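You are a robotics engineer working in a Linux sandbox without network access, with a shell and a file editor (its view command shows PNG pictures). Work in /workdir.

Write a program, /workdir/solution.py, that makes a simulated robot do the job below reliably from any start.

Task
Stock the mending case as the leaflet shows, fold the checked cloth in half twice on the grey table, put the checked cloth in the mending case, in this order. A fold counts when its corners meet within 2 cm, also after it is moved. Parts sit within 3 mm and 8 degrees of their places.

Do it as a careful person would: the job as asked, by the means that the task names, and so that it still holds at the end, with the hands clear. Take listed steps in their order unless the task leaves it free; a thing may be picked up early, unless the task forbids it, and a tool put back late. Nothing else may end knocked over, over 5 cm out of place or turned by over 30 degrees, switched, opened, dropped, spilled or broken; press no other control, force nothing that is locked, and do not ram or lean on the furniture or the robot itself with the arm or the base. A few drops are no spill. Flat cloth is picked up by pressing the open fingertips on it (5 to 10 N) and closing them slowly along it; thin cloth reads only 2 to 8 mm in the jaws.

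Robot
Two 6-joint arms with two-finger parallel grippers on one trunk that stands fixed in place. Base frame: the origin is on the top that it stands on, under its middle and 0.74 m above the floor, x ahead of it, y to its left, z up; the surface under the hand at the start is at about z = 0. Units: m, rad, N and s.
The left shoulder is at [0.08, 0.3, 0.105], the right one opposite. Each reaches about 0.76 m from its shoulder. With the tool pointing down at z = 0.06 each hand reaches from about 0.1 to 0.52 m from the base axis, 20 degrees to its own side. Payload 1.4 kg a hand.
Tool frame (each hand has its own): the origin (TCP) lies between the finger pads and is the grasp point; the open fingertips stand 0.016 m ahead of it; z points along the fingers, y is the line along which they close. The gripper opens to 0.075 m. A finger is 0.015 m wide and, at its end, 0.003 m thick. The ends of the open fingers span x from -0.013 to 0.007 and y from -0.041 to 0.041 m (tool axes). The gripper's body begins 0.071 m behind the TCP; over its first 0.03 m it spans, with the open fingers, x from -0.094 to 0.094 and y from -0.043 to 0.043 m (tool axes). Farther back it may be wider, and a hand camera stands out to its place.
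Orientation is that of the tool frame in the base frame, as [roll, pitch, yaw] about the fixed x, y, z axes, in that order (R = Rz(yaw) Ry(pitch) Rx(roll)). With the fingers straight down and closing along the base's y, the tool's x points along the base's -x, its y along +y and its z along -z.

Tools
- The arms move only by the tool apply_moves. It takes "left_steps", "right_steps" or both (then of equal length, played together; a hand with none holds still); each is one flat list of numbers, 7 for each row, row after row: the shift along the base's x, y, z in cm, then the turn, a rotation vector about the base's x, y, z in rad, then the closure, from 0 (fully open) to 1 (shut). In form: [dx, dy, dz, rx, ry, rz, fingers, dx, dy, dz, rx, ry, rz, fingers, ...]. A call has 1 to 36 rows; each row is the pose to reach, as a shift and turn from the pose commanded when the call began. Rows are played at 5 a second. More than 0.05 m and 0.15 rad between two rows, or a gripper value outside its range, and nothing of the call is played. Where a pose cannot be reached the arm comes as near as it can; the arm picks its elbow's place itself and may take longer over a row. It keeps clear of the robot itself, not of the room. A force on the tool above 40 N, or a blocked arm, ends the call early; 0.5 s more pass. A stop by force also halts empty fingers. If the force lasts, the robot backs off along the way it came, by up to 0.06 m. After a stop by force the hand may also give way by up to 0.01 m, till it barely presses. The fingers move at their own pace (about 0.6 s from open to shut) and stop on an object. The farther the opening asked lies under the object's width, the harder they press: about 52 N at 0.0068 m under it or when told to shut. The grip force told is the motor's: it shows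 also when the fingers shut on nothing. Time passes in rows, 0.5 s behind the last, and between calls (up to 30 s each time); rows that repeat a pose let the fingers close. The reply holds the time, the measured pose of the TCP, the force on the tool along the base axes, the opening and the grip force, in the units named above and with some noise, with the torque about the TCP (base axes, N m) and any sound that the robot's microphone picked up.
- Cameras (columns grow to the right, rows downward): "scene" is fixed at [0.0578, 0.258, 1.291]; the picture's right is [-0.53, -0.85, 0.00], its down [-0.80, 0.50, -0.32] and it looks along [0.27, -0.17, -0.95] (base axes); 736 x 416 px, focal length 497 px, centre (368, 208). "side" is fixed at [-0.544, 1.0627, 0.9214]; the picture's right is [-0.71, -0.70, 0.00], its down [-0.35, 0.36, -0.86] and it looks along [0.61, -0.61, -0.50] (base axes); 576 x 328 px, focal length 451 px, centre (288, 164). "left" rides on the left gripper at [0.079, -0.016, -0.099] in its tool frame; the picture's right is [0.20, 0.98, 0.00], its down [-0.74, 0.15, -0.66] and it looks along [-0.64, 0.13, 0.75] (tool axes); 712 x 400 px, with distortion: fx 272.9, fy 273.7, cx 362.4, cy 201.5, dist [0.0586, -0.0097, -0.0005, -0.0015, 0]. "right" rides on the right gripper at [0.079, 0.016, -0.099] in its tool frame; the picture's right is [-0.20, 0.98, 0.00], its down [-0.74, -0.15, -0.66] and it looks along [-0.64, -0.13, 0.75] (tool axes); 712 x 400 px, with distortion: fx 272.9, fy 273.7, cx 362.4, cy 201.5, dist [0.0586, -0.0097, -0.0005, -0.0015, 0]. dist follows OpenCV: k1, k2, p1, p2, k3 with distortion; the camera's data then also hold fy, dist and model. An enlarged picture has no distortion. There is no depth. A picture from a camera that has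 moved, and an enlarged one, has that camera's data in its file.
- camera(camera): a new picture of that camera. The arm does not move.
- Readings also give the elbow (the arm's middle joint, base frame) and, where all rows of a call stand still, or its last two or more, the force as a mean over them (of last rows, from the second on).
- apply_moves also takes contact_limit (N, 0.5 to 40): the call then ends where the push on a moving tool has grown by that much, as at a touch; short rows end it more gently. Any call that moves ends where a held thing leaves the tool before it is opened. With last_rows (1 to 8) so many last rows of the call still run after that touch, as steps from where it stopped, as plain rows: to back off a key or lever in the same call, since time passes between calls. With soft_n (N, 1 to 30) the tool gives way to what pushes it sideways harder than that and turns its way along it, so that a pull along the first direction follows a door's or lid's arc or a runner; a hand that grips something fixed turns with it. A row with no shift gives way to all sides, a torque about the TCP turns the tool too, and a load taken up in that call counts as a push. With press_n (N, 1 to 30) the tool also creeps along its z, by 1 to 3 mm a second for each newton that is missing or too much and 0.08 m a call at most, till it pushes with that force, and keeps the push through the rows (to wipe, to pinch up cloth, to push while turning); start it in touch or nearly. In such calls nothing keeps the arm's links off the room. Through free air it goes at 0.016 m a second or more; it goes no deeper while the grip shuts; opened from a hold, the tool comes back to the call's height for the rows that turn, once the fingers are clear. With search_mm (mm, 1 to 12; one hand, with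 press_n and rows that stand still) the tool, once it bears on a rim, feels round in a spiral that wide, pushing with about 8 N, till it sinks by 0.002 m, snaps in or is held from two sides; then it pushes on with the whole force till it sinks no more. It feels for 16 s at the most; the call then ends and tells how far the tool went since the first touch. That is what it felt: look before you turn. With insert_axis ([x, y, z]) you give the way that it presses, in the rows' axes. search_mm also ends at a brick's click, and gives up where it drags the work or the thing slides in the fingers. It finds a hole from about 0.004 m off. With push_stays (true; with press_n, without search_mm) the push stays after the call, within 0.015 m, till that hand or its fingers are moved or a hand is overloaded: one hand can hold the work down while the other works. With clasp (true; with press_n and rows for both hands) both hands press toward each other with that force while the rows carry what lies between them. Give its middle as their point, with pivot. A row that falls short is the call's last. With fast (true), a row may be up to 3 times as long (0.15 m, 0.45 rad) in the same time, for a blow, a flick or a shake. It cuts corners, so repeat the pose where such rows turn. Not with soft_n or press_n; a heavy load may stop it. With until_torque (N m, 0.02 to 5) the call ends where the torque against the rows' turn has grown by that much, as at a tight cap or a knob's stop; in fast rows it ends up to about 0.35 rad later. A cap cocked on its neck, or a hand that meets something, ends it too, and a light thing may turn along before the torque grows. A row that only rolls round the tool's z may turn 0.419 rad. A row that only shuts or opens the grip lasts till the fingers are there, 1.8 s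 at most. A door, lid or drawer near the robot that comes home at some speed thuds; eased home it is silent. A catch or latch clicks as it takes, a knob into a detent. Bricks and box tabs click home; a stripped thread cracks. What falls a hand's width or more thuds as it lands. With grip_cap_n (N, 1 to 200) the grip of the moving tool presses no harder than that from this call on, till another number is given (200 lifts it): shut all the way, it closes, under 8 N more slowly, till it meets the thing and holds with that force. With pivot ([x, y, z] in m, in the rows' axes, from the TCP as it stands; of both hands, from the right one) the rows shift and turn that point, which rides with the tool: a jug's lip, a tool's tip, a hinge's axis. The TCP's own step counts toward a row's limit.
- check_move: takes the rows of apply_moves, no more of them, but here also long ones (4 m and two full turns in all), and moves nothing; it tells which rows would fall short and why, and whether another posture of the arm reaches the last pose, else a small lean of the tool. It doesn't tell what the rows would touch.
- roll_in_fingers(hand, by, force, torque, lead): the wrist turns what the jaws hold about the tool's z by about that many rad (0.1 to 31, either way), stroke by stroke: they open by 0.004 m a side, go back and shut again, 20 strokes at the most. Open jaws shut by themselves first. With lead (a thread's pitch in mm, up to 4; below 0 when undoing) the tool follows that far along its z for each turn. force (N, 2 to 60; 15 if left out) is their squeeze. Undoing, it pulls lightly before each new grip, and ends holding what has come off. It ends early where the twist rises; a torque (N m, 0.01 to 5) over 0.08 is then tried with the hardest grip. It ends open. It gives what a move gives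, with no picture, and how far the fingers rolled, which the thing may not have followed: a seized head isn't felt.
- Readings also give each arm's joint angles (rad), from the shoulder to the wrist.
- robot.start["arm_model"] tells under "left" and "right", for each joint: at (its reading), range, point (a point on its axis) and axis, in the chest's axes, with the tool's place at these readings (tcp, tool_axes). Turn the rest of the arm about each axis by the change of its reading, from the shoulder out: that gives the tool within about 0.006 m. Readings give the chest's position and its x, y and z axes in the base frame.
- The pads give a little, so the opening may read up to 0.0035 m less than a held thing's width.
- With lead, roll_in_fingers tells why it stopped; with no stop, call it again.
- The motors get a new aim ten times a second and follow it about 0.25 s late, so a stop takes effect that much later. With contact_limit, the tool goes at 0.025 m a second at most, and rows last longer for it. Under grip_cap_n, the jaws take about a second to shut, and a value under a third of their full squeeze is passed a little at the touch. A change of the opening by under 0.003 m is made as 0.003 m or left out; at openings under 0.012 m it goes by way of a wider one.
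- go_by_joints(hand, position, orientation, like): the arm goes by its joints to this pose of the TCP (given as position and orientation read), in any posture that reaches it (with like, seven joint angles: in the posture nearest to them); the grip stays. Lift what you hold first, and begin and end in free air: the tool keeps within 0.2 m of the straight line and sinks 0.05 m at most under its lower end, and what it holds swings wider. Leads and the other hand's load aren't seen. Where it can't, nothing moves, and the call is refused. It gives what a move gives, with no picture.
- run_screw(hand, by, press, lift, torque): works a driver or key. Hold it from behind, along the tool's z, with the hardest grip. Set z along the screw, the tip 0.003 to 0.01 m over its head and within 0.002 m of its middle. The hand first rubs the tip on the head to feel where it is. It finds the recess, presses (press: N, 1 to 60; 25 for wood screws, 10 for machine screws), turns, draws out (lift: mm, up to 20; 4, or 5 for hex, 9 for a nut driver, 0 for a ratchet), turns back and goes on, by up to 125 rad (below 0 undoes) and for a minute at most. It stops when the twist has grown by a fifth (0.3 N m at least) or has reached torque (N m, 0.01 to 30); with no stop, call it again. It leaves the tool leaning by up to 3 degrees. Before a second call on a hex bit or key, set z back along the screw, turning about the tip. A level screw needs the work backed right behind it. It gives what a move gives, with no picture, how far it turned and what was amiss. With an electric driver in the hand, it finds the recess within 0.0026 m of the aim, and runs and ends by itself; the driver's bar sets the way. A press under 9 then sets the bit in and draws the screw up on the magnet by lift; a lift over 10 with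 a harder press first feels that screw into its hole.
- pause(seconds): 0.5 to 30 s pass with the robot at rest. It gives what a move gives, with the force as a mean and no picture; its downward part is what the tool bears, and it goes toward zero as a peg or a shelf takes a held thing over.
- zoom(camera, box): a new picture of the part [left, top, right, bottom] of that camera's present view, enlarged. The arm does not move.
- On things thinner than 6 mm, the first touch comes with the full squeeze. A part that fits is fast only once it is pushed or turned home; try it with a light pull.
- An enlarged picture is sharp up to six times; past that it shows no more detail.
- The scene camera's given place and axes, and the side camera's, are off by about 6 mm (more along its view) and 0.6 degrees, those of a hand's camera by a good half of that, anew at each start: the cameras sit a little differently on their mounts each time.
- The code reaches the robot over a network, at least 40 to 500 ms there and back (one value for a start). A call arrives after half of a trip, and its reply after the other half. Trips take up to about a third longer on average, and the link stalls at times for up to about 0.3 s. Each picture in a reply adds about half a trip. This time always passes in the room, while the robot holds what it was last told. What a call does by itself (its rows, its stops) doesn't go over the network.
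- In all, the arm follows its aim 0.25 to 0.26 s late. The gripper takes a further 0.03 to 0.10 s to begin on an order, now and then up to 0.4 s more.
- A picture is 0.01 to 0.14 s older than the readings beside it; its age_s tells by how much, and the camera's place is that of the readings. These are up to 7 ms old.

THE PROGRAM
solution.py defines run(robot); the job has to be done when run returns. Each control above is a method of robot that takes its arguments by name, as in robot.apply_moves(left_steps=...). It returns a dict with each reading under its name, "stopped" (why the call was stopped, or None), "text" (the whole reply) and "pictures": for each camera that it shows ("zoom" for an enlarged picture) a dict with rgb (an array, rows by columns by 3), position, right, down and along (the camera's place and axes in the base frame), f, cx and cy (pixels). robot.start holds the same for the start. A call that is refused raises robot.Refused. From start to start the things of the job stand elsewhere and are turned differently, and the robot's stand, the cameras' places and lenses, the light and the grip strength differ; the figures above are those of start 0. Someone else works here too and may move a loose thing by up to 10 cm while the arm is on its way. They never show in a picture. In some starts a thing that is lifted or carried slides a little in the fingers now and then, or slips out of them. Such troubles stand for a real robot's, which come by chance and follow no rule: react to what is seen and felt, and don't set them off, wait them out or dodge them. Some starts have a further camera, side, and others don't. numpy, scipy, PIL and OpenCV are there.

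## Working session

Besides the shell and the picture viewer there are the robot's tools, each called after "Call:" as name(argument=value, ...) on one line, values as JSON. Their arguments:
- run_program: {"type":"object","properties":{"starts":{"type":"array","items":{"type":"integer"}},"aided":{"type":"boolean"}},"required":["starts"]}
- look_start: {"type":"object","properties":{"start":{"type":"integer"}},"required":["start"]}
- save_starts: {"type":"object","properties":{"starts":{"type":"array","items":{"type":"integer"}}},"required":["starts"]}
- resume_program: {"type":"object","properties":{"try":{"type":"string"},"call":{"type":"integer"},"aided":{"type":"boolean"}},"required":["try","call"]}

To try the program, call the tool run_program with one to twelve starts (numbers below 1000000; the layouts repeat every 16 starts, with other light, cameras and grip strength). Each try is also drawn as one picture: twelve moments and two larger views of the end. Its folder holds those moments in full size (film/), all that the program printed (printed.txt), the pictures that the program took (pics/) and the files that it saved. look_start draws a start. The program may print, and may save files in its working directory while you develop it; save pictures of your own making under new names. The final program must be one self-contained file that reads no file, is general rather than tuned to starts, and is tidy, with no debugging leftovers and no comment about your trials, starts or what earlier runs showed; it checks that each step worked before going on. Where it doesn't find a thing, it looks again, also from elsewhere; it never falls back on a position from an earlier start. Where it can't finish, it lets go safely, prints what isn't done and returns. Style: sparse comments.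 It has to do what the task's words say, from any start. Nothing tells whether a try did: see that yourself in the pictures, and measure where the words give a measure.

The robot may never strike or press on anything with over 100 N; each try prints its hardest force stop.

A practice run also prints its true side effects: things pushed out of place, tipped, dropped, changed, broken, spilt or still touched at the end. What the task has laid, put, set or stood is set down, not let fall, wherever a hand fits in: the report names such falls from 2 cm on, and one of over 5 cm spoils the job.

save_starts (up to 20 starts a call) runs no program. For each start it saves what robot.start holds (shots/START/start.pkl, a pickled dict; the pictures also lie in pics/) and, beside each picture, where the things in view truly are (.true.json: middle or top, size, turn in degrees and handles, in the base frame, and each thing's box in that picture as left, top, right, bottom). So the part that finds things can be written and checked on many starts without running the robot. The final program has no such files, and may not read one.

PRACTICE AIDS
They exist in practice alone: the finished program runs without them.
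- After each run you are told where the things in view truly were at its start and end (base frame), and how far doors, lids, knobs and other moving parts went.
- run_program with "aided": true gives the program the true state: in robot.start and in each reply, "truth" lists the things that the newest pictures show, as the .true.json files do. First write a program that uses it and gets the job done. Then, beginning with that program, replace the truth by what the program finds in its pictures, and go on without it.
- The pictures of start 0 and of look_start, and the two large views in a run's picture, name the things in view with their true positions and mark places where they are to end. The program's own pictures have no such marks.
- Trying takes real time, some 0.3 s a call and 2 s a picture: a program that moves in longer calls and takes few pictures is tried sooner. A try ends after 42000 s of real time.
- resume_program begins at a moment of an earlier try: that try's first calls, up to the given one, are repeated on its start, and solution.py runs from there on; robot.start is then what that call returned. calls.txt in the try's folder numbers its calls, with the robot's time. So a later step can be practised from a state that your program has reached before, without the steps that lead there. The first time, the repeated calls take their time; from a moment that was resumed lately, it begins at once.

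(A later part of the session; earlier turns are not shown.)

```bash
cd /workdir && grep -n "class SecondFold" src/7_cloth.py; awk '/^class SecondFold/,/^class Stow/' src/7_cloth.py
```

```text
327:class SecondFold(Fold):
class SecondFold(Fold):
    """The far end is turned over onto the near one. The right hand has the corners, the left one the first fold."""
    LAYERS, INSETS, DEPTHS, SPLAYS, STRETCH = 2, (.028, .032), (.0285, .0285), (.6, .55), .005
    FORCE, LEAD, PUSH, FARTHEST = 14, .005, 2, 0
    TILT, LANDING = .35, -.027
    WIDEN = .019
    PEEK, LIFT = (.03, .035), (.03, .08)
    HIGH = (-.17, .12, .1), (-.17, .17, .2)
    DOWN = (-.185, .115, .3), (-.15, .112, TILT), (-.11, .095, TILT), (-.085, .075, TILT)
    NEAR = (-.085, .05, TILT), (-.069, .035, TILT)

    def see_corners(self, arms, toward, reach=.03):
        """The raised first fold looks nearer to the other corner than it is."""
        super().see_corners(arms, toward, reach)
        left, right = self.arms
        if left in arms:
            width = (self.corners[left] - self.corners[right]) @ self.inward(right)
            dev('NOTE width', width * 1000)  #D
            if abs(width - CLOTH / 2) > .04:
                raise Trouble('the folded cloth has not the width that it should have')
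            self.corners[left] = self.corners[left] + (np.clip(width + self.WIDEN, .163, .182) - width) * self.inward(right)

    def missed(self):
        """The right hand has also missed where the lower layer stays behind on the table."""
        right = self.rig.right
        self.go(*[self.PEEK] * 2)
        behind = tip(right.tool) + grid(span(.006, .002) - .026, span(.03, .002)) @ [self.onward, self.inward(right)]
        covered = (cloth_evidence([right.look()], self.rig.room.grounded(behind)) > 0).mean()
        dev('NOTE behind', covered); dev_now(self.rig, 'checked'); dev_look(self.arms)  #D
        empty = super().missed()
        arms = [arm for arm in self.arms if arm in empty or arm is right and covered > .12]
        if arms:
            self.go((.026, .014), (.026, .006))
            self.pin_and_open(.03, -1, .042, arms)
        return arms

    def track_lying_end(self, reach, lag):
        """Follow the lying end, which the pull drags along and turns. The left hand lags by this share of the turn."""
        left, right = self.arms
        views = [self.overview(), right.look()]
        corner = find_corner(views, self.corners[right], -self.onward, self.inward(right), reach)
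        dev_corner(right, corner)  #D
        if corner is not None:
            turn = edge_turn(views, corner, self.inward(right))
            across = rot((1 - lag) * turn * Z) @ (self.corners[left] - self.corners[right])
            self.corners, self.onward = {left: corner + across, right: corner}, rot(turn * Z) @ self.onward
            self.lags[left] += lag * turn
            dev('NOTE heading', heading(-self.onward))  #D

    def shortfall(self, sign):
        """How much less cloth than usual lies beyond the right fingers, as the stripes behind them tell."""
        right = self.rig.right
        spot = flat(tip(right.tool)) - .055 * self.onward - .008 * self.inward(right) + .016 * Z
        expected = 6 * (2.2 * LAYER - right.gap)
        phase = sign * stripe_phase(right.look(), spot, -self.onward) / np.exp(1j * PI * expected / CHECK)
        return expected + np.angle(phase + 1e-9) * CHECK / PI

    def pull_to_end(self):
        """Pull level, so that the new fold rolls on, and return where to land.

        An upper half that tows the lower one is lifted off it.
        """
        right, onward, usual, towed, shortfalls = self.rig.right, -.058, self.LANDING, 0, []
        for _ in range(7):
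            self.settle(onward, .021, self.TILT)
            before = self.corners[right]
            self.track_lying_end(.03, lag=1)
            if not shortfalls:
                second_stripe = self.corners[right] - .02 * self.onward + .025 * self.inward(right)
                sign = -np.sign(stripe_phase(right.look(), second_stripe + 2 * LAYER * Z, -self.onward).real)
            shortfalls.append(self.shortfall(sign))
            landing = usual + .82 * np.median(shortfalls[-3:])
            moved = (self.corners[right] - before) @ self.onward
            onward, towed = onward - moved, towed + moved
            dev('NOTE roll', onward * 1000, moved * 1000, 'landing', landing * 1000, shortfalls[-1] * 820); dev_now(self.rig, 'pull')  #D
            if onward > landing - .006:
                break
            onward = min(onward + .02, landing - .003)
            if towed > .011:
                self.go((-.058, .075, self.TILT), (-.048, .055, self.TILT), (min(onward, -.036), .033, self.TILT))
                usual, towed = self.LANDING - .003, 0
        return landing

    def make(self, beside):
        self.take_up()
        self.go(self.LIFT)
        held = np.mean([*self.corners.values()], 0)
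        middle = held + (.28 - held[0]) / self.onward[0] * self.onward
        self.square_up(middle + max(beside[1] + .13 - middle[1], 0) * Y, self.onward)
        dev('NOTE aside', (beside[1] + .13 - middle[1]) * 1000, heading(-self.onward))  #D
        self.splays = dict(zip(self.arms, (.68, .44)))
        dev_now(self.rig, 'lift'); dev_look(self.arms)  #D
        self.go(*self.HIGH)
        dev_now(self.rig, 'high'); dev_look(self.arms)  #D
        self.go(*self.DOWN)
        dev_now(self.rig, 'low'); dev_look(self.arms)  #D
        self.shift_corners(.04)
        self.track_lying_end(.05, lag=0)
        self.insets[self.rig.left] -= .002
        dev_held(self.arms)  #D
        self.go(*self.NEAR)
        landing = self.pull_to_end()
        self.settle(landing, .01, self.TILT)
        dev_now(self.rig, 'down'); dev_step(self)  #D
        self.stroke_open(landing)
        self.leave()
        return Sheet(pose(self.corners[self.rig.right] + CLOTH / 4 * (X + Y)), [CLOTH / 2, CLOTH / 2])

    def stroke_open(self, onward):
        """Let go of the pinched ridge, which now lies folded back, and stroke it flat."""
        gaps = np.array([.008, .014, .02, .02])
        self.rig.play({arm: ([self.tool(arm, onward + gap / 2, .01, self.TILT, -gap) for gap in gaps], gaps)
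                       for arm in self.arms})
        dev_now(self.rig, 'wide')  #D
        self.go((onward + .022, .02, self.TILT, -.02), (onward + .035, .05, .2, -.02), step=.006)
        dev_now(self.rig, 'open'); dev_step(self)  #D
        left, right = self.arms
        self.insets = {left: .022, right: .042}
        self.stroke(onward - .02, 1, .066)
        dev_step(self)  #D
        self.leave()
        self.see_corners([right], -1)
        right.stand_aside(self.corners[right] + grid(span(.12, .04), span(.12, .04), [0]))
        self.arms, self.corners[left], self.insets[left], self.splays[left] = [left], self.corners[right], 0, .1
        self.lags[left] = -PI / 4
        left.travel(self.tool(left, -.07, .05))
        self.stroke(-.058, 1, .072)


TOW_PATH = [(.11, -.015), (.07, -.01), (.035, -.005), (0, 0), (-.055, .018), (-.102, -.008), (-.106, -.055), (-.086, -.095)]


def astride(corner, lean, inward, height, gap):
    """The pose over a corner with the inner fingertip at this place and the outer one a little lower."""
    turn = rot(-.003 / max(gap + .003, .024) * Y)
    return corner @ at_tip([inward, 0, height] - gap / 2 * turn @ X, turn @ hand_down(-PI / 2, lean))


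class Folder:
    """Folds the cloth and lays it in the case."""

    def __init__(self, rig):
        self.rig, self.room, self.failures = rig, rig.room, 0
        self.sheet = self.peak = self.depth = None
        self.beside = max(self.tray[1, 3] + .15, .55 * self.tray[1, 3] + .08) * Y

    @property
    def tray(self):
        return self.room.case @ pose(TRAY_MIDDLE, rot(PI / 2 * Z))

    def survey(self):
        """See all of the cloth, with a hand camera too where the scene camera's sight is blocked or too slanting."""
        rig = self.rig
        unseen = area = self.sheet.points(.04) if self.sheet else self.room.free_spots(.05)
        direction, views = self.sheet.frame[:3, 0] if self.sheet else X, []
        for attempt in range(6):
            if attempt < 2:
                rig.stand_aside(area)
                views = [rig.look(area + .3 * (area - area.mean(0)))]
            else:
                views += rig.look_closer(unseen)
            self.sheet = find_sheet(views, self.room, direction)
            unseen = area = self.sheet.points(.015) if self.sheet else self.room.free_spots(.05)
            if self.sheet:
                steepness = unit(place(rig.scene.frame) - area.mean(0))[2]
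                slanting = attempt < 3 and self.sheet.folds() != 0 and steepness < .85
                unseen = area[cloth_evidence(views[1:] if slanting else views, area) == 0]
                if len(unseen) <= .02 * attempt * len(area):
                    dev_cloth(self.sheet)  #D
                    return self.sheet
        raise Trouble('the cloth was not found')

    def slides(self, goal, turn):
        """Fingertip spots, drift and turn of slides toward the goal, best first. An open cloth needs both hands."""
        rig, sheet, middle = self.rig, self.sheet, place(self.sheet.frame)
        long = sheet.size > .75 * CLOTH
        across = Y if long.all() else sheet.frame[:3, long.argmax()] * np.sign(sheet.frame[1, long.argmax()])
        choices = []
        for part, detour in product(turn * np.array([1, .75, .5, 0]), np.outer([0, .014, .04], abs(turn) * (X + .6 * Y))):
            drift = rot(-part / 2 * Z) @ (goal + detour - middle) / np.sinc(part / 2 / PI)
            left_over = .12 * abs(turn - part) + .5 * norm(detour)
            if long.any():
                lead = .06 * unit(drift)[0] * long.all()
                pair = middle + np.outer([.12, -.12], across)
                choices += [(left_over + abs(ahead - lead) / 2, dict(zip(rig.arms, pair + ahead * X)), drift, part)
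                            for ahead in span(.06 if long.all() else .03, .03)]
            if not long.all():
                choices += [(left_over + misfit + .01 * norm(spot - place(arm.root)), {arm: spot}, fitting, part)
                            for misfit, spot, fitting in sheet.tows(drift, part) for arm in rig.arms]
        return [choice[1:] for choice in sorted(choices, key=lambda choice: choice[0])]

    def plan_slides(self, goal, turn):
        """The cloth's motions and the hands' ways for the slides that there is room for."""
        def room_round(points):
            return np.minimum(self.room.distance(points), body_distance(points)).min()

        def ways_for(arm, points, turns):
            for twist in (0, .5, -.5, 1, -1):
                yaws = heading(arm.outward(points.mean(0))) + turns - turns.mean() + twist
                way = np.array(arm.leaning(at_tip(points, hand_down(yaws))))
                if arm.clearance(shifted(way, (.01 + points[0, 2]) * Z), 0, alone=True).min() > .012:
                    yield way

        def apart(ways):
            joints = [backward(arm.root, way) for arm, way in zip(self.rig.arms, ways)]
            return min(self.rig.left.apart(*joints).min(), .04) if ways[1:] else .04

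        area, offered = self.sheet.points(-.008) + .012 * Z, []
        for spots, drift, part in self.slides(goal, turn):
            if offered.count(set(spots)) == (2 if self.sheet.folds() else 5):
                continue
            motions = self.sheet.arc(drift, part)
            tracks = {arm: self.room.grounded(apply(motions, [spot])[:, 0]) for arm, spot in spots.items()}
            if any(abs(norm(flat(track - place(arm.root))) - .39).max() > .2 for arm, track in tracks.items()):
                continue
            if room_round(apply(motions, area)) < min(room_round(area) - .005, .005):
                continue
            ways = max(product(*(ways_for(arm, track, heading(motions[:, :3, 0])) for arm, track in tracks.items())),
                       key=apart, default=None)
            if ways and apart(ways) > .02:
                offered.append(set(spots))
                yield motions, dict(zip(spots, ways))

    def slide(self, goal, turn):
        """Slide the cloth along an arc under the fingertips."""
        rig = self.rig
        for motions, ways in self.plan_slides(goal, turn):
            with suppress(Trouble):
                for arm in rig.arms:
                    if arm not in ways:
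                        arm.stand_aside(apply(motions[::4], self.sheet.points(.05)).reshape(-1, 3))
                rig.take_places({arm: arm.raised(way[0], .05) for arm, way in ways.items()}, 0)
                if rig.allows({arm: [*way, arm.raised(way[-1], .06)] for arm, way in ways.items()}):
                    break
        else:
            raise Trouble('there is no room to slide the cloth')
        rig.carry({arm: [shifted(way[0], .01 * Z)] for arm, way in ways.items()})
        try:
            rig.play({arm: ([arm.pressing(tool, min(2 * row, 3)) for row, tool in enumerate(way)], None)
                      for arm, way in ways.items()})
        finally:
            distances = sum(norm(flat(tip(way[:-3]) - tip(arm.tool))) for arm, way in ways.items())
            self.sheet.frame = motions[distances.argmin()] @ self.sheet.frame
        between = np.mean([place(arm.root) for arm in ways], 0)
        for arm in sorted(ways, key=lambda arm: -arm.tool[0, 3]):
            away = .13 * (place(arm.root) - between)
            rig.carry({arm: [shifted(ways[arm][-1], lift) for lift in (.014 * Z, .05 * Z + away)]})
        dev('slide', goal, turn, *[arm.side for arm in ways], *[tip(w[[0, -1]])[:, :2].round(2).ravel() for w in ways.values()], 'expect', self.sheet)  #D
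        self.survey()

    def arrange(self, goal, yaw, play=.016):
        for attempt in range(7):
            turn = rotvec(pose(goal, rot(yaw * Z)) @ inverse(self.sheet.frame))[2]
            if max(.13 * abs(turn), norm(place(self.sheet.frame) - goal)) < play + .003 * attempt:
                return
            self.slide(goal, turn)
        raise Trouble('the cloth does not slide')

    def fold(self, kind):
        if kind is FirstFold:
            self.sheet = self.sheet.facing(X)
            self.arrange(self.beside + [.3, .16, 0], 0)
        else:
            # Where the case is near, the strip lies aslant, so that the right hand reaches it and lands clear of the case.
            slant = np.clip(4 * self.beside[1] + .2, 0, .22)
            self.arrange(np.array([.28 - .18 * slant, min(self.beside[1] + .14, .135), 0]), slant - PI / 2)
        fold = kind(self.rig, self.sheet)
        if not fold.within_reach():
            raise Trouble('the cloth is out of reach')
        dev('splays', *fold.splays.values()); save_state(self, self.rig, f'ready{kind.LAYERS}')  #D
        self.sheet = fold.make(self.beside)
        self.survey()

    def fold_twice(self):
        folds = self.survey().folds()
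        while folds != 2:
            if folds is None:
                raise Trouble('the cloth does not lie flat and square')
            self.fold((FirstFold, SecondFold)[folds])
            if self.sheet.folds() != folds + 1:
                raise Trouble('a fold did not come out right')
            save_state(self, self.rig, f'fold{folds + 1}')  #D
            folds += 1

    def pinch_peak(self, arm):
        """Take hold of the corner where both folds meet. Returns its frame, with x along the diagonal."""
        peak = min(self.sheet.corners(), key=lambda corner: norm(place(corner) - self.peak)) @ pose(0 * Z, rot(PI / 4 * Z))
        peak[:3, 3], opening = self.room.grounded(place(peak)), .053 + .004 * self.failures
        leans = np.arange(0, .9, .02)
        tools = astride(peak, leans, .045, .025, opening)
        lean = leans[(arm.reaches(tools, .08) + np.minimum(arm.clearance(tools, opening), .015)).argmax()]
        arm.set_opening(opening)
        arm.travel(*arm.leaning([astride(peak, lean, .045, .05, opening)]))
        spots = grid(np.arange(-.02, .06, .001), span(.03, .001), [.003])
        covered = spots[cloth_evidence([arm.look()], apply(peak, spots)) > 0, 0]
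        if len(covered) < 100 or covered[12] < -.015:
            raise Trouble('the folded cloth is not where it was seen')
        self.depth = depth = covered[12] + opening - .021
        dev('NOTE peak depth', depth * 1000)  #D
        arm.settle(astride(peak, lean, depth, .025, opening))
        arm.look()  #D
        arm.follow([arm.pressing(astride(peak, lean, depth, height, opening), share * PEAK_FORCE)
                    for height, share in ((.014, 0), (.008, 0), (.004, .3), (.004, .7), (.004, 1), (.004, 1))])
        squeeze(self.rig, {arm: lambda gap: arm.pressing(
            astride(peak, lean, depth + min(opening - gap, .01), .004, gap), PEAK_FORCE)}, opening, 0, 25)
        arm.look(); dev_cloth('shut')  #D
        with suppress(Stopped):
            self.rig.carry({arm: [shifted(arm.tool, height * Z) for height in (0, .035)]})
        dev('GAP', arm.gap * 1000); arm.look(); dev_cloth('lifted')  #D
        if arm.gap < .7 * LAYER:
            raise Trouble('the fingers did not catch the folded cloth')
        return peak

    def watch_case(self):
        follow_case(self.rig, [self.sheet.points(.02) + WALL_TOP * Z])

    def tow(self, peak, stop, height):
        """Tow the cloth by its peak to the stop, unless that lies behind. Returns the peak's new frame."""
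        if unit(flat(stop - place(peak))) @ peak[:3, 0] > .5 or norm(stop - place(peak)) < .005:
            return peak
        way = []
        for spot in np.linspace(flat(place(peak)) + stop * Z, stop, int(norm(stop - place(peak)) / .011) + 2)[1:]:
            peak = pose(spot, rot(heading(apply(peak, .15 * X) - spot) * Z))
            way.append(peak @ at_tip([self.depth - .007, 0, height], hand_down(-PI / 2)))
        try:
            self.rig.carry({self.rig.right: way})
        finally:
            self.peak = tip(self.rig.right.tool)
        self.sheet.frame = peak @ pose(CLOTH / 8 ** .5 * X, rot(-PI / 4 * Z))
        return peak

    def draw_in(self):
        """Tow the cloth over the side wall of the case, and swing it round so that it ends square to the tray."""
        rig, arm = self.rig, self.rig.right
        rig.left.stand_aside(grid(np.linspace(.1, .55, 8), np.linspace(-.4, .2, 12), [0]))
        peak = self.pinch_peak(arm)
        for stop in TOW_PATH + TOW_PATH[-1:]:
            before = self.tray
            self.watch_case()
            pushes_wall = place(inverse(before) @ self.tray)[0] < -.012
            dev('NOTE pushed', place(inverse(before) @ self.tray)[0] * 1000, pushes_wall)  #D
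            peak = self.tow(peak, apply(self.tray, [*stop, 0]), .083 if pushes_wall else .043)
        laid = shifted(arm.goal, apply(self.tray, [.002, .012, .013]) - flat(place(self.tray)) - tip(arm.goal) * Z)
        rig.carry({arm: [laid if arm.clearance([laid], .03)[0] > 0 else shifted(laid, .018 * Z)]})
        arm.look(); dev_cloth('laid'); dev('GAP', arm.gap * 1000, 'room', arm.clearance([laid], .03))  #D
        arm.follow([shifted(arm.goal, gap / 4 * Z) for gap in (.012, .02, .03)], [.012, .02, .03])
        arm.withdraw()

    def overhang(self):
        self.watch_case()
        square = Sheet(inverse(self.tray) @ self.sheet.frame, [CLOTH / 2] * 2)
        dev('NOTE overhang', (abs(square.points()[:, :2]).max() - (CASE_SIDE - WALL)) * 1000)  #D
        return abs(square.points()[:, :2]).max() - (CASE_SIDE - WALL)

    def stow(self):
        if self.failures:
            self.survey()
        if self.peak is None:
            self.rig.stand_aside(self.room.case_area())
            self.watch_case()
            self.arrange(flat(apply(self.tray, [.275, .02, 0])), heading(-self.tray[:3, 0]), .025)
            self.peak = apply(self.sheet.frame, CLOTH / 4 * (X + Y))
            save_state(self, self.rig, 'slid')  #D
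        if self.overhang() > .09:
            self.draw_in()
            self.survey()
        for _ in range(4):
            if self.overhang() < .004:
                return
            askew = heading((inverse(self.tray) @ self.sheet.frame)[:3, 0])
            self.slide(flat(place(self.tray)), PI / 4 - (askew + PI / 4) % (PI / 2))
        if self.overhang() > .01:
            raise Trouble('the cloth does not lie inside the case')

    def recover(self):
        """Lower what the hands hold, open them and lift them clear."""
        for arm in self.rig.arms:
            arm.retake_aim()
        holding = [arm for arm in self.rig.arms if arm.opening < .002 and arm.gap > .7 * LAYER]
        if holding:
            with suppress(*SETBACKS):
                self.rig.carry({arm: [shifted(arm.goal, min(.02 - tip(arm.goal)[2], 0) * Z)] for arm in holding})
        for arm in self.rig.arms:
            if arm in holding or tip(arm.tool)[2] < .04:
                with suppress(*SETBACKS):
                    arm.set_opening(max(arm.gap, .03))
                    arm.withdraw()

    def persist(self, step):
        for self.failures in range(5):
            try:
                return step()
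            except SETBACKS as trouble:
                dev('TROUBLE', trouble, [(x.name, x.lineno) for x in traceback.extract_tb(trouble.__traceback__)])  #D
                reason = trouble
                self.recover()
        raise reason
```

```bash
cd /workdir && for s in 0 406 414 404 412 13 405 415 400 401 6 2; do echo "== $s"; grep -E "NOTE width|GAP|NOTE behind|TROUBLE" runs/195_start$s/log.txt | cut -c1-90 | tr '\n' ';' | sed -E 's/[0-9]+ +[0-9.]+ +(NOTE|GAP)/\1/g' | cut -c1-420; echo; done; python3 t170.py 195 | cut -c1-150
```

```text
== 0
56 109s  GAP 2.6 1.9;149 302s  NOTE width 154.1;162 330s  GAP 1.9 2.6;164 332s  NOTE behind 0.0;

== 406
51 92s  GAP 2.9 2.7;152 268s  NOTE width 147.6;165 291s  GAP 2.9 2.7;167 293s  NOTE behind 0.0;

== 414
52 87s  GAP 2.5 2.7;145 242s  NOTE width 148.3;158 262s  GAP 2.2 2.9;160 264s  NOTE behind 0.0;

== 404
49 87s  GAP 2.0 2.7;123 214s  NOTE width 159.0;137 237s  GAP 0.0 3.1;139 239s  NOTE behind 0.0;150 252s  NOTE width 137.0;160 269s  GAP 0.0 3.1;162 271s  NOTE behind 0.0;173 283s  NOTE width 139.0;183 300s  GAP 0.0 3.1;185 302s  NOTE behind 0.0;196 314s  NOTE width 138.8;206 330s  GAP 0.0 3.1;208 332s  NOTE behind 0.0;215 341s  TROUBLE the fingers did not catch the cloth [('persist', 2637), ('fold_twice', 2;241 381s 

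== 412
59 101s  GAP 2.7 2.6;152 269s  NOTE width 145.0;165 291s  GAP 2.7 3.4;167 293s  NOTE behind 0.0;

== 13
55 90s  GAP 2.6 2.8;130 209s  NOTE width 146.6;143 230s  GAP 2.2 1.8;145 232s  NOTE behind 0.0;

== 405
58 91s  GAP 2.8 2.8;176 277s  NOTE width 147.0;189 295s  GAP 2.8 2.8;191 297s  NOTE behind 0.0184;

== 415
53 101s  GAP 2.9 2.5;158 299s  NOTE width 161.5;171 324s  TROUBLE stopped in row 19 (left hand): the held thing left the tool; the command;197 370s  NOTE width 150.3;210 396s  GAP 1.1 2.9;211 398s  TROUBLE stopped in row 3 (left hand): the held thing left the tool; the commande;256 481s  NOTE width 158.0;269 506s  GAP 4.0 2.9;271 508s  NOTE behind 0.0092;

== 400
50 93s  GAP 2.8 2.5;146 271s  NOTE width 154.9;159 295s  GAP 2.5 2.2;161 297s  NOTE behind 0.0;

== 401
48 73s  GAP 2.6 2.1;123 184s  NOTE width 150.3;136 202s  GAP 2.5 2.3;138 204s  NOTE behind 0.0691;

== 6
60 88s  GAP 2.7 2.5;195 291s  NOTE width 148.2;208 309s  GAP 2.2 2.0;210 311s  NOTE behind 0.0;

== 2
66 106s  GAP 2.2 2.8;140 217s  NOTE width 149.6;153 235s  GAP 3.1 2.2;155 237s  NOTE behind 0.0;

0 195/0 N w154 axis err +0.016 skew [-5, -3, -4] Ldepth 11 Rdepth 6 topz 0.015 0.022 M 15 0.6 0.63 03:-11,-5 z1,2 12:-5,1 z1,3
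0 195/13 f w147 axis err +0.000 skew [-5, -10, -4] Ldepth 10 Rdepth 6 topz 0.015 0.028 M 21 0.6 0.55 03:-12,-2 z1,2 12:-4,-2 z1,2
0 195/2 f w150 axis err +0.013 skew [-14, -12, -13] Ldepth 16 Rdepth 2 topz 0.015 0.042 M 30 0.6 0.55 03:-13,-8 z1,1 12:-5,-4 z1,2
0 195/400 N w155 axis err +0.008 skew [-9, -9, -9] Ldepth 16 Rdepth 7 topz 0.015 0.04 M 17 0.6 0.67 03:-15,4 z1,7 12:-5,2 z1,3
0 195/401 f w150 axis err +0.008 skew [-6, -3, -5] Ldepth 15 Rdepth 9 topz 0.015 0.042 M 21 0.6 0.55 03:-11,-1 z1,3 12:-3,-2 z1,2
0 195/404 f w159 axis err +0.047 skew [-11, 9, -1] Ldepth 17 Rdepth 6 topz 0.017 0.024 M 22 0.6 0.55 03:-12,-7 z1,2 12:-5,2 z1,4
0 195/405 N w147 axis err +0.020 skew [-2, 0, -3] Ldepth 10 Rdepth 8 topz 0.016 0.031 M 25 0.6 0.59 03:-12,3 z1,6 12:-6,5 z1,3
0 195/406 N w148 axis err +0.019 skew [-3, -1, -1] Ldepth 8 Rdepth 5 topz 0.015 0.023 M 11 0.6 0.59 03:-12,0 z1,4 12:-6,0 z1,2
0 195/412 N w145 axis err +0.017 skew [-3, -5, -4] Ldepth 11 Rdepth 8 topz 0.015 0.022 M 21 0.6 0.67 03:-14,4 z1,7 12:-7,5 z1,3
0 195/414 N w148 axis err +0.007 skew [-5, -5, -6] Ldepth 10 Rdepth 5 topz 0.015 0.019 M 14 0.6 0.59 03:-14,-6 z1,1 12:-8,6 z1,1
0 195/415 N w162 axis err +0.019 skew [-6, -9, -11] Ldepth 15 Rdepth 10 topz 0.015 0.027 M 12 0.6 0.59 03:-13,-2 z1,3 12:-5,3 z1,2
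0 195/6 N w148 axis err -0.006 skew [-1, -2, -2] Ldepth 9 Rdepth 8 topz 0.014 0.02 M 15 0.6 0.63 03:-13,-6 z1,2 12:-7,5 z1,1
```

```bash
cd /workdir && cat > t181.py <<'E'
import sys; sys.argv=['x','18[6-9]|19[0-25-9]']
from t156 import *
fb=np.array([r[5] for r in rows]); A=np.array([r[8] for r in rows]); base=np.array([r[10] for r in rows])
print(len(fb), set(base))
for hi in (20,8,6,4,3,2):
  line=[]
  for sh in (-3,-2,-1,0,1,2):
    B=A.copy(); new=np.minimum(fb,hi)+sh-27; B[:,:2,0]-=(new-fb-base)[:,None]
    m=M(B); line.append('%2d/%.1f'%((m<20).sum(),np.minimum(m,26).mean()))
  print(hi,*line)
E
python3 t181.py
```

```text
59 {np.float64(-27.0), np.float64(-23.5), np.float64(-22.0), np.float64(-22.5), np.float64(-21.2)}
20 43/18.3 43/18.0 46/17.7 44/17.5 44/17.4 43/17.4
8 43/18.3 44/18.0 46/17.6 44/17.4 44/17.3 43/17.3
6 43/18.4 44/18.0 46/17.7 44/17.4 44/17.3 43/17.3
4 39/18.7 43/18.2 46/17.9 45/17.6 45/17.4 43/17.3
3 38/18.8 40/18.4 45/18.0 45/17.7 45/17.5 44/17.4
2 38/19.0 39/18.6 42/18.2 44/17.9 45/17.6 44/17.5
```

```bash
cd /workdir && cat t170.py; cat t171.py; python3 t170.py '18[0-9]|19[0-25]' | awk '{print $2,$3,$4,$0}' | sed -E 's/^(\S+ \S+ \S+).*(skew .*topz) \S+ (\S+) M (\S+).*/\1 \2 \3 M \4/' | sort -t' ' -k9,9n | cut -c1-100 | wc -l
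```

```text
from devlib import *
import re,os
ridge={'189/524':2,'189/526':2,'189/531':2,'189/533':2,'191/541':2,'191/547':2,'189/527':1,'191/542':1,'191/529':1,'191/540':1,'192/404':2,'192/414':2,'192/415':2,'192/405':.5,'193/0':1.5,'193/405':1.5,'193/406':1.5,'193/414':1.5,'193/415':1.5}
out=[]
for name in sorted(os.listdir('runs')):
    if not re.match(sys.argv[1],name): continue
    T_=open(f'runs/{name}/log.txt').read()
    if 'STATE fold2' not in T_: continue
    w=re.findall(r'NOTE width (\S+)',T_); i=T_.index('STATE ready2'); t=T_[i:]
    pre=re.findall(r'cloth sheet .*\| (.*) \| max (\d+) (\S+)',T_[:i])[-1]
    post=re.findall(r'cloth sheet .*\| (.*) \| max (\d+) (\S+)',T_[:T_.index('STATE fold2')])[-1]
    f=state(f'{name}/state_ready2.pkl'); h=float(re.findall(r'NOTE aside \S+ (\S+)',t)[-1])
    def P(tag,k=0):
        L=re.findall(rf'now {tag} (.*)',t)
        return np.array([[float(x) for x in w.split(',')] for w in L[k].replace('|','').split()]) if L else None
    p=P('pressed')
    if p is None: continue
    b=unit(flat(p[0]+p[3]-p[1]-p[2])); a=np.cross(Z,b)
    key=name.replace('_start','/'); lay=int(key.split('/')[1])%16
    sk=[round((P(k)[4]-P(k)[5])@b) for k in ('pressed','shut','lift')]
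    sp=re.findall(r'splays (.*)',T_)[-1]
    out.append((ridge.get(key,0),key,'N' if lay in (0,5,6,12,14,15) else 'm' if lay in (8,10) else 'f',f'w{float(w[0]):.0f}',f'axis err {heading(b)-h:+.3f}','skew',sk,'Ldepth',round((p[0]+p[3]-2*p[4])@b/2),'Rdepth',round((p[0]+p[3]-2*p[5])@b/2),'topz',pre[2],post[2],'M',post[1],sp,pre[0]))
for o in sorted(out): print(*o)
from devlib import *
import re,os,collections
R=collections.defaultdict(list)
for name in sorted(os.listdir('runs')):
    if not re.match(sys.argv[1],name) or not os.path.exists(f'runs/{name}/log.txt'): continue
    T_=open(f'runs/{name}/log.txt').read()
    if 'STATE fold2' not in T_: continue
    post=re.findall(r'cloth sheet .*\| (.*) \| max (\d+) (\S+)',T_[:T_.index('STATE fold2')])
    if not post: continue
    post=post[-1]
    run,st=name.split('_start'); lay=int(st)%16
    R[run].append(('N' if lay in (0,5,6,12,14,15) else 'f',round(float(post[2])*1000),int(post[1]),st))
for run,L in R.items():
    s=open(f'runs/{run}_start{L[0][3]}/solution.py').read()
    cfg=re.findall(r'LAYERS, INSETS.* = 2, (.*)',s)
    print(run,cfg[-1:] ,'N',sorted(l[1] for l in L if l[0]=='N'),'f',sorted(l[1] for l in L if l[0]=='f'))
A=[l for L in R.values() for l in L]
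for lo,hi in ((0,21),(21,25),(25,33),(33,99)):
    M=np.array([l[2] for l in A if lo<=l[1]<hi]); print(lo,hi,len(M),M.mean().round(1),np.median(M),(M<=18).mean().round(2))
0Traceback (most recent call last):
  File "/workdir/t170.py", line 12, in <module>
    f=state(f'{name}/state_ready2.pkl'); h=float(re.findall(r'NOTE aside \S+ (\S+)',t)[-1])
                                                 ~~~~~~~~~~~~~~~~~~~~~~~~~~~~~~~~~~~~~^^^^
IndexError: list index out of range
```

```bash
cd /workdir && awk '/^class Fold:/,/^class FirstFold/' src/7_cloth.py
```

```text
class Fold:
    """Both hands pinch up the far end of the cloth and bring it onto the other end."""

    def __init__(self, rig, sheet):
        self.rig, self.arms = rig, rig.arms
        edge, _, width = min(sheet.edges(), key=lambda each: each[0][0, 0])
        self.onward = edge[:3, 0]
        self.corners = {arm: place(edge) - width / 2 * self.inward(arm) for arm in self.arms}
        self.insets, self.splays = dict(zip(self.arms, self.INSETS)), dict(zip(self.arms, self.SPLAYS))
        self.lags = dict.fromkeys(self.arms, 0.)

    def inward(self, arm):
        return np.cross(Z, self.onward) * (1 if arm is self.rig.left else -1)

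    def tool(self, arm, onward, height, tilt=0., opening=0.):
        """The pose with the rear fingertip at this place from the hand's corner; a tilt points the fingers back."""
        turn = rot(tilt * np.cross(Z, self.onward))
        matrix = turn @ hand_down(heading(self.inward(arm)), self.splays[arm])
        point = self.insets[arm] * self.inward(arm) + onward * self.onward + (height + .006 * abs(matrix[2, 0])) * Z
        return pose(self.corners[arm], rot(-self.lags[arm] * Z)) @ at_tip(point + opening / 2 * turn @ self.onward, matrix)

    def go(self, *stops, arms=None, step=.012, opening=None):
        self.rig.carry({arm: [self.tool(arm, *stop) for stop in stops] for arm in arms or self.arms}, step, opening)

    def overview(self):
        return self.rig.look(np.vstack([corner + grid([-.1, .1], [-.1, .1], [0]) for corner in self.corners.values()]))

    def see_corners(self, arms, toward, reach=.03):
        overview = self.overview()
        for arm in arms:
            corner = find_corner([arm.look(), overview], self.corners[arm], toward * self.onward, self.inward(arm), reach)
            dev_corner(arm, corner)  #D
            if corner is None:
                raise Trouble('a corner of the cloth is not where it should be')
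            self.corners[arm] = corner

    def spacing(self):
        return norm(self.corners[self.rig.left] - self.corners[self.rig.right])

    def shift_corners(self, onward):
        self.corners = {arm: corner + onward * self.onward for arm, corner in self.corners.items()}

    def square_up(self, middle, onward):
        spacing, self.onward = self.spacing() + self.STRETCH, onward
        self.corners = {arm: middle - spacing / 2 * self.inward(arm) for arm in self.arms}

    def within_reach(self):
        """Splay the hands as far as they need to reach their corners; returns whether that is enough."""
        for arm in self.arms:
            while not arm.reaches(np.array([self.tool(arm, self.FARTHEST, height) for height in (-.01, .02)]), .08).all():
                self.splays[arm] += .04
                if self.splays[arm] > .82:
                    return False
        return True

    def take_up(self):
        arms = self.arms
        self.rig.take_places({arm: shifted(self.tool(arm, .05, .05), -.07 * (self.LAYERS - 1) * self.inward(arm))
                              for arm in arms}, .04)
        for attempt in range(4):
            self.pinch(arms, attempt)
            dev('GAP', *[arm.gap * 1000 for arm in self.arms])  #D
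            arms = self.missed()
            if not arms:
                return
        raise Trouble('the fingers did not catch the cloth')

    def missed(self):
        return [arm for arm in self.arms if arm.gap < 1.2 * LAYER]

    def pinch(self, arms, attempt):
        """Gather the edge between one fingertip on the cloth and one that sweeps in from beside it."""
        depths = dict(zip(self.arms, np.add(self.DEPTHS, .002 * attempt)))
        opening = max(depths.values()) + .008

        def tool(arm, height, gap):
            if self.LAYERS == 1:
                return self.tool(arm, depths[arm] - opening, height, -.03, gap)
            return self.tool(arm, depths[arm], height, -.0022 / max(gap, .025), -gap)

        def pressed(arm, gap):
            return arm.pressing(shifted(tool(arm, 0, gap), self.LEAD * self.onward), self.FORCE, self.PUSH * self.onward)

        for arm in arms:
            arm.set_opening(opening)
        self.rig.carry({arm: [tool(arm, .04, opening)] for arm in arms})
        self.see_corners(arms, 1)
        self.within_reach()
        for arm in arms:
            arm.settle(tool(arm, .002 + .005 * self.LAYERS, opening))
        self.rig.play({arm: ([arm.pressing(tool(arm, 0, opening), self.FORCE * share) for share in (0, .3, .6, 1, 1)], None)
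                       for arm in arms})
        dev_now(self.rig, 'pressed'); dev_look(arms)  #D
        self.rig.play({arm: ([pressed(arm, opening)], None) for arm in arms})
        dev_now(self.rig, 'loaded')  #D
        squeeze(self.rig, {arm: partial(pressed, arm) for arm in arms}, opening)
        dev_now(self.rig, 'shut'); dev_look(arms)  #D
        self.rig.carry({arm: [shifted(arm.tool, height * Z) for height in (0, .012)] for arm in arms}, .006)

    def settle(self, *stop):
        for arm in self.arms:
            arm.settle(self.tool(arm, *stop), .008)

    def pin_and_open(self, onward, toward, opening, arms):
        """Hold the cloth down with one finger while the other one opens, a little higher, onward or back."""
        openings = np.r_[0, 0, np.linspace(0, opening, 7)]
        forces = np.minimum(2 * np.arange(9), PIN_FORCE)
        self.rig.play({arm: ([arm.pressing(self.tool(arm, onward + min(toward, 0) * gap, 0, -.07 * toward, gap), force)
                              for gap, force in zip(openings, forces)], openings) for arm in arms})
        self.rig.carry({arm: [shifted(arm.tool, height * Z) for height in (.006, .05)] for arm in arms}, .008)
        dev_now(self.rig, 'open')  #D

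    def stroke(self, onward, toward, length):
        self.go(*[(onward - .012, .05, -.08 * toward)] * 3, opening=0)
        self.go((onward - .012, .014, -.08 * toward), (onward, .008, -.08 * toward), step=.008)
        self.pin_and_open(onward, toward, length, self.arms)

    def leave(self):
        self.rig.carry({arm: [shifted(arm.goal, .02 * Z), shifted(arm.goal, .05 * Z - .06 * self.inward(arm))]
                        for arm in self.arms})
        [arm.look() for arm in self.arms]  #D


class FirstFold(Fold):
```

```bash
cd /workdir && cat > t182.py <<'E'
from devlib import *
import re,os
out=[]
for name in sorted(os.listdir('runs')):
    if not re.match(sys.argv[1],name) or not os.path.exists(f'runs/{name}/log.txt'): continue
    T_=open(f'runs/{name}/log.txt').read()
    if 'STATE fold2' not in T_ or 'STATE ready2' not in T_: continue
    T_=T_[:T_.index('STATE fold2')]
    i=T_.rindex('STATE ready2'); t=T_[i:]
    w=re.findall(r'NOTE width (\S+)',t)
    if len(w)!=1 or T_.count('STATE ready2')>1 or len(re.findall('GAP',t))!=1: continue
    post=re.findall(r'cloth sheet .*\| (.*) \| max (\d+) (\S+)',T_)[-1]
    def P(tag,k=0):
        L=re.findall(rf'now {tag} (.*)',t)
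        return np.array([[float(x) for x in w.split(',')] for w in L[k].replace('|','').split()]) if L else None
    p=P('pressed'); s=P('shut'); l=P('lift')
    if p is None or l is None: continue
    b=unit(flat(p[0]+p[3]-p[1]-p[2])); a=np.cross(Z,b)
    mid=(p[0]+p[3])/2
    g=[float(x) for x in re.findall(r'GAP (\S+) (\S+)',t)[0]]
    lay=int(name.split('start')[1])%16
    out.append((name.replace('_start','/'),lay in (0,5,6,12,14,15),float(w[0]),(p[4]-mid)@a,(p[5]-mid)@a,(mid-p[4])@b,(mid-p[5])@b,(s[4]-p[4])@a,(s[5]-p[5])@a,(l[4]-l[5])@a-(p[4]-p[5])@a,(p[0]-p[3])@a,(p[0]-p[3])@b,*g,float(post[2])*1000,int(post[1])))
names='near w Lacross Racross Ldepth Rdepth Lslide Rslide spread 03a 03b gL gR topz M'.split()
A=np.array([o[1:] for o in out],float)
if len(sys.argv)>2:
  print(*names)
  for o in sorted(out,key=lambda o:o[-2]): print('%-8s'%o[0],*['%5.0f'%x for x in o[1:]])
r=A[:,-2]>=29; ok=A[:,-1]<20
print(len(A),r.sum())
for n,c in zip(names,A.T): print('%-8s ridge %.1f flat %.1f sd %.1f corr %.2f | okcorr %.2f'%(n,c[r].mean(),c[~r].mean(),c.std(),np.corrcoef(c,r)[0,1],np.corrcoef(c,ok)[0,1]))
for col,edges in ((2,(0,141,144,147,150,200)),(4,(-9,8,11,14,30)),(1,(0,146,149,152,155,200))):
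  for lo,hi in zip(edges,edges[1:]):
    m=(A[:,col]>=lo)&(A[:,col]<hi); print(names[col],lo,hi,m.sum(),r[m].mean().round(2),ok[m].mean().round(2))
E
python3 t182.py '18[0-9]|19[0-25]' 2>&1 | tail -32
```

```text
106 29
near     ridge 0.5 flat 0.4 sd 0.5 corr 0.08 | okcorr 0.02
w        ridge 154.4 flat 151.3 sd 4.2 corr 0.33 | okcorr -0.09
Lacross  ridge 145.3 flat 145.1 sd 2.7 corr 0.03 | okcorr -0.03
Racross  ridge 29.4 flat 30.6 sd 2.5 corr -0.21 | okcorr 0.05
Ldepth   ridge 15.3 flat 12.6 sd 4.4 corr 0.27 | okcorr 0.25
Rdepth   ridge 6.0 flat 5.9 sd 1.8 corr 0.02 | okcorr 0.01
Lslide   ridge -2.5 flat -2.3 sd 1.2 corr -0.04 | okcorr 0.03
Rslide   ridge 3.4 flat 2.5 sd 1.4 corr 0.28 | okcorr -0.27
spread   ridge -10.3 flat -8.8 sd 1.9 corr -0.35 | okcorr 0.13
03a      ridge -2.1 flat 0.0 sd 3.4 corr -0.27 | okcorr 0.08
03b      ridge 12.6 flat 12.9 sd 1.4 corr -0.07 | okcorr -0.10
gL       ridge 2.8 flat 2.7 sd 0.7 corr 0.04 | okcorr -0.03
gR       ridge 2.7 flat 2.5 sd 0.4 corr 0.20 | okcorr -0.34
topz     ridge 36.7 flat 21.7 sd 7.5 corr 0.89 | okcorr -0.30
M        ridge 20.7 flat 16.2 sd 5.3 corr 0.37 | okcorr -0.82
Lacross 0 141 4 0.5 0.25
Lacross 141 144 35 0.23 0.83
Lacross 144 147 42 0.26 0.71
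Lacross 147 150 20 0.3 0.55
Lacross 150 200 5 0.4 1.0
Ldepth -9 8 5 0.0 0.2
Ldepth 8 11 12 0.25 0.67
Ldepth 11 14 35 0.11 0.77
Ldepth 14 30 54 0.41 0.74
w 0 146 6 0.0 0.83
w 146 149 20 0.05 0.7
w 149 152 28 0.21 0.71
w 152 155 24 0.42 0.79
w 155 200 28 0.43 0.64
```

```bash
cd /workdir; ./lg 195_start2 'now |NOTE (head|aside|roll|width)' | tail -24 | cut -c1-170
```

```text
140 217s NOTE width 149.6
144 226s now pressed 465,-39,1 133,-71,1 128,-74,2 453,-46,1 | 430,104,0 454,-10,4
148 227s now loaded 465,-39,1 133,-71,1 128,-74,2 453,-45,1 | 427,103,-0 451,-10,4
150 231s now shut 442,-24,11 138,-66,1 133,-69,2 449,-39,21 | 415,98,1 437,-9,4
156 237s now checked 440,-29,33 139,-66,1 134,-69,2 440,-41,49 | 415,96,35 435,-7,35
159 239s NOTE aside -24.2 0.0777
160 239s now lift 439,-29,70 153,-63,1 148,-66,2 438,-40,87 | 412,96,74 434,-7,72
164 242s now high 461,-27,164 259,-50,1 254,-55,2 451,-36,181 | 444,102,165 456,-7,165
168 246s now low 373,-34,74 259,-50,1 254,-55,2 363,-44,91 | 360,95,79 370,-12,75
172 246s NOTE heading 0.2377
177 256s NOTE heading 0.2277
179 256s NOTE roll -55.7 -2.3183 landing -18.4 8.6
180 256s now pull 309,-23,27 259,-50,1 254,-56,2 301,-36,43 | 274,101,28 300,-3,26
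184 263s NOTE heading 0.3377
185 263s NOTE roll -32.9 -2.7382 landing -16.0 13.4
186 263s now pull 289,-28,25 260,-53,1 256,-60,1 280,-41,41 | 256,97,29 281,-7,25
190 270s NOTE heading 0.3877
191 270s NOTE roll -18.9 -0.1409 landing -18.4 -12.4
192 270s now pull 274,-34,25 261,-55,1 257,-60,1 267,-46,43 | 243,93,26 266,-12,28
195 276s now down 276,-33,17 257,-54,1 253,-61,2 269,-46,33 | 242,91,16 265,-13,16
200 278s now wide 267,-37,19 257,-54,1 252,-62,1 255,-55,32 | 241,92,15 263,-17,14
202 281s now open 263,-38,13 257,-54,1 252,-62,1 237,-59,11 | 217,90,51 239,-29,53
210 292s now open 276,-35,10 271,-49,1 267,-56,1 252,-57,10 | 234,97,49 262,-11,50
227 313s now open 278,-26,10 272,-38,1 269,-44,2 254,-45,9 | 270,-22,44 468,-403,151
```

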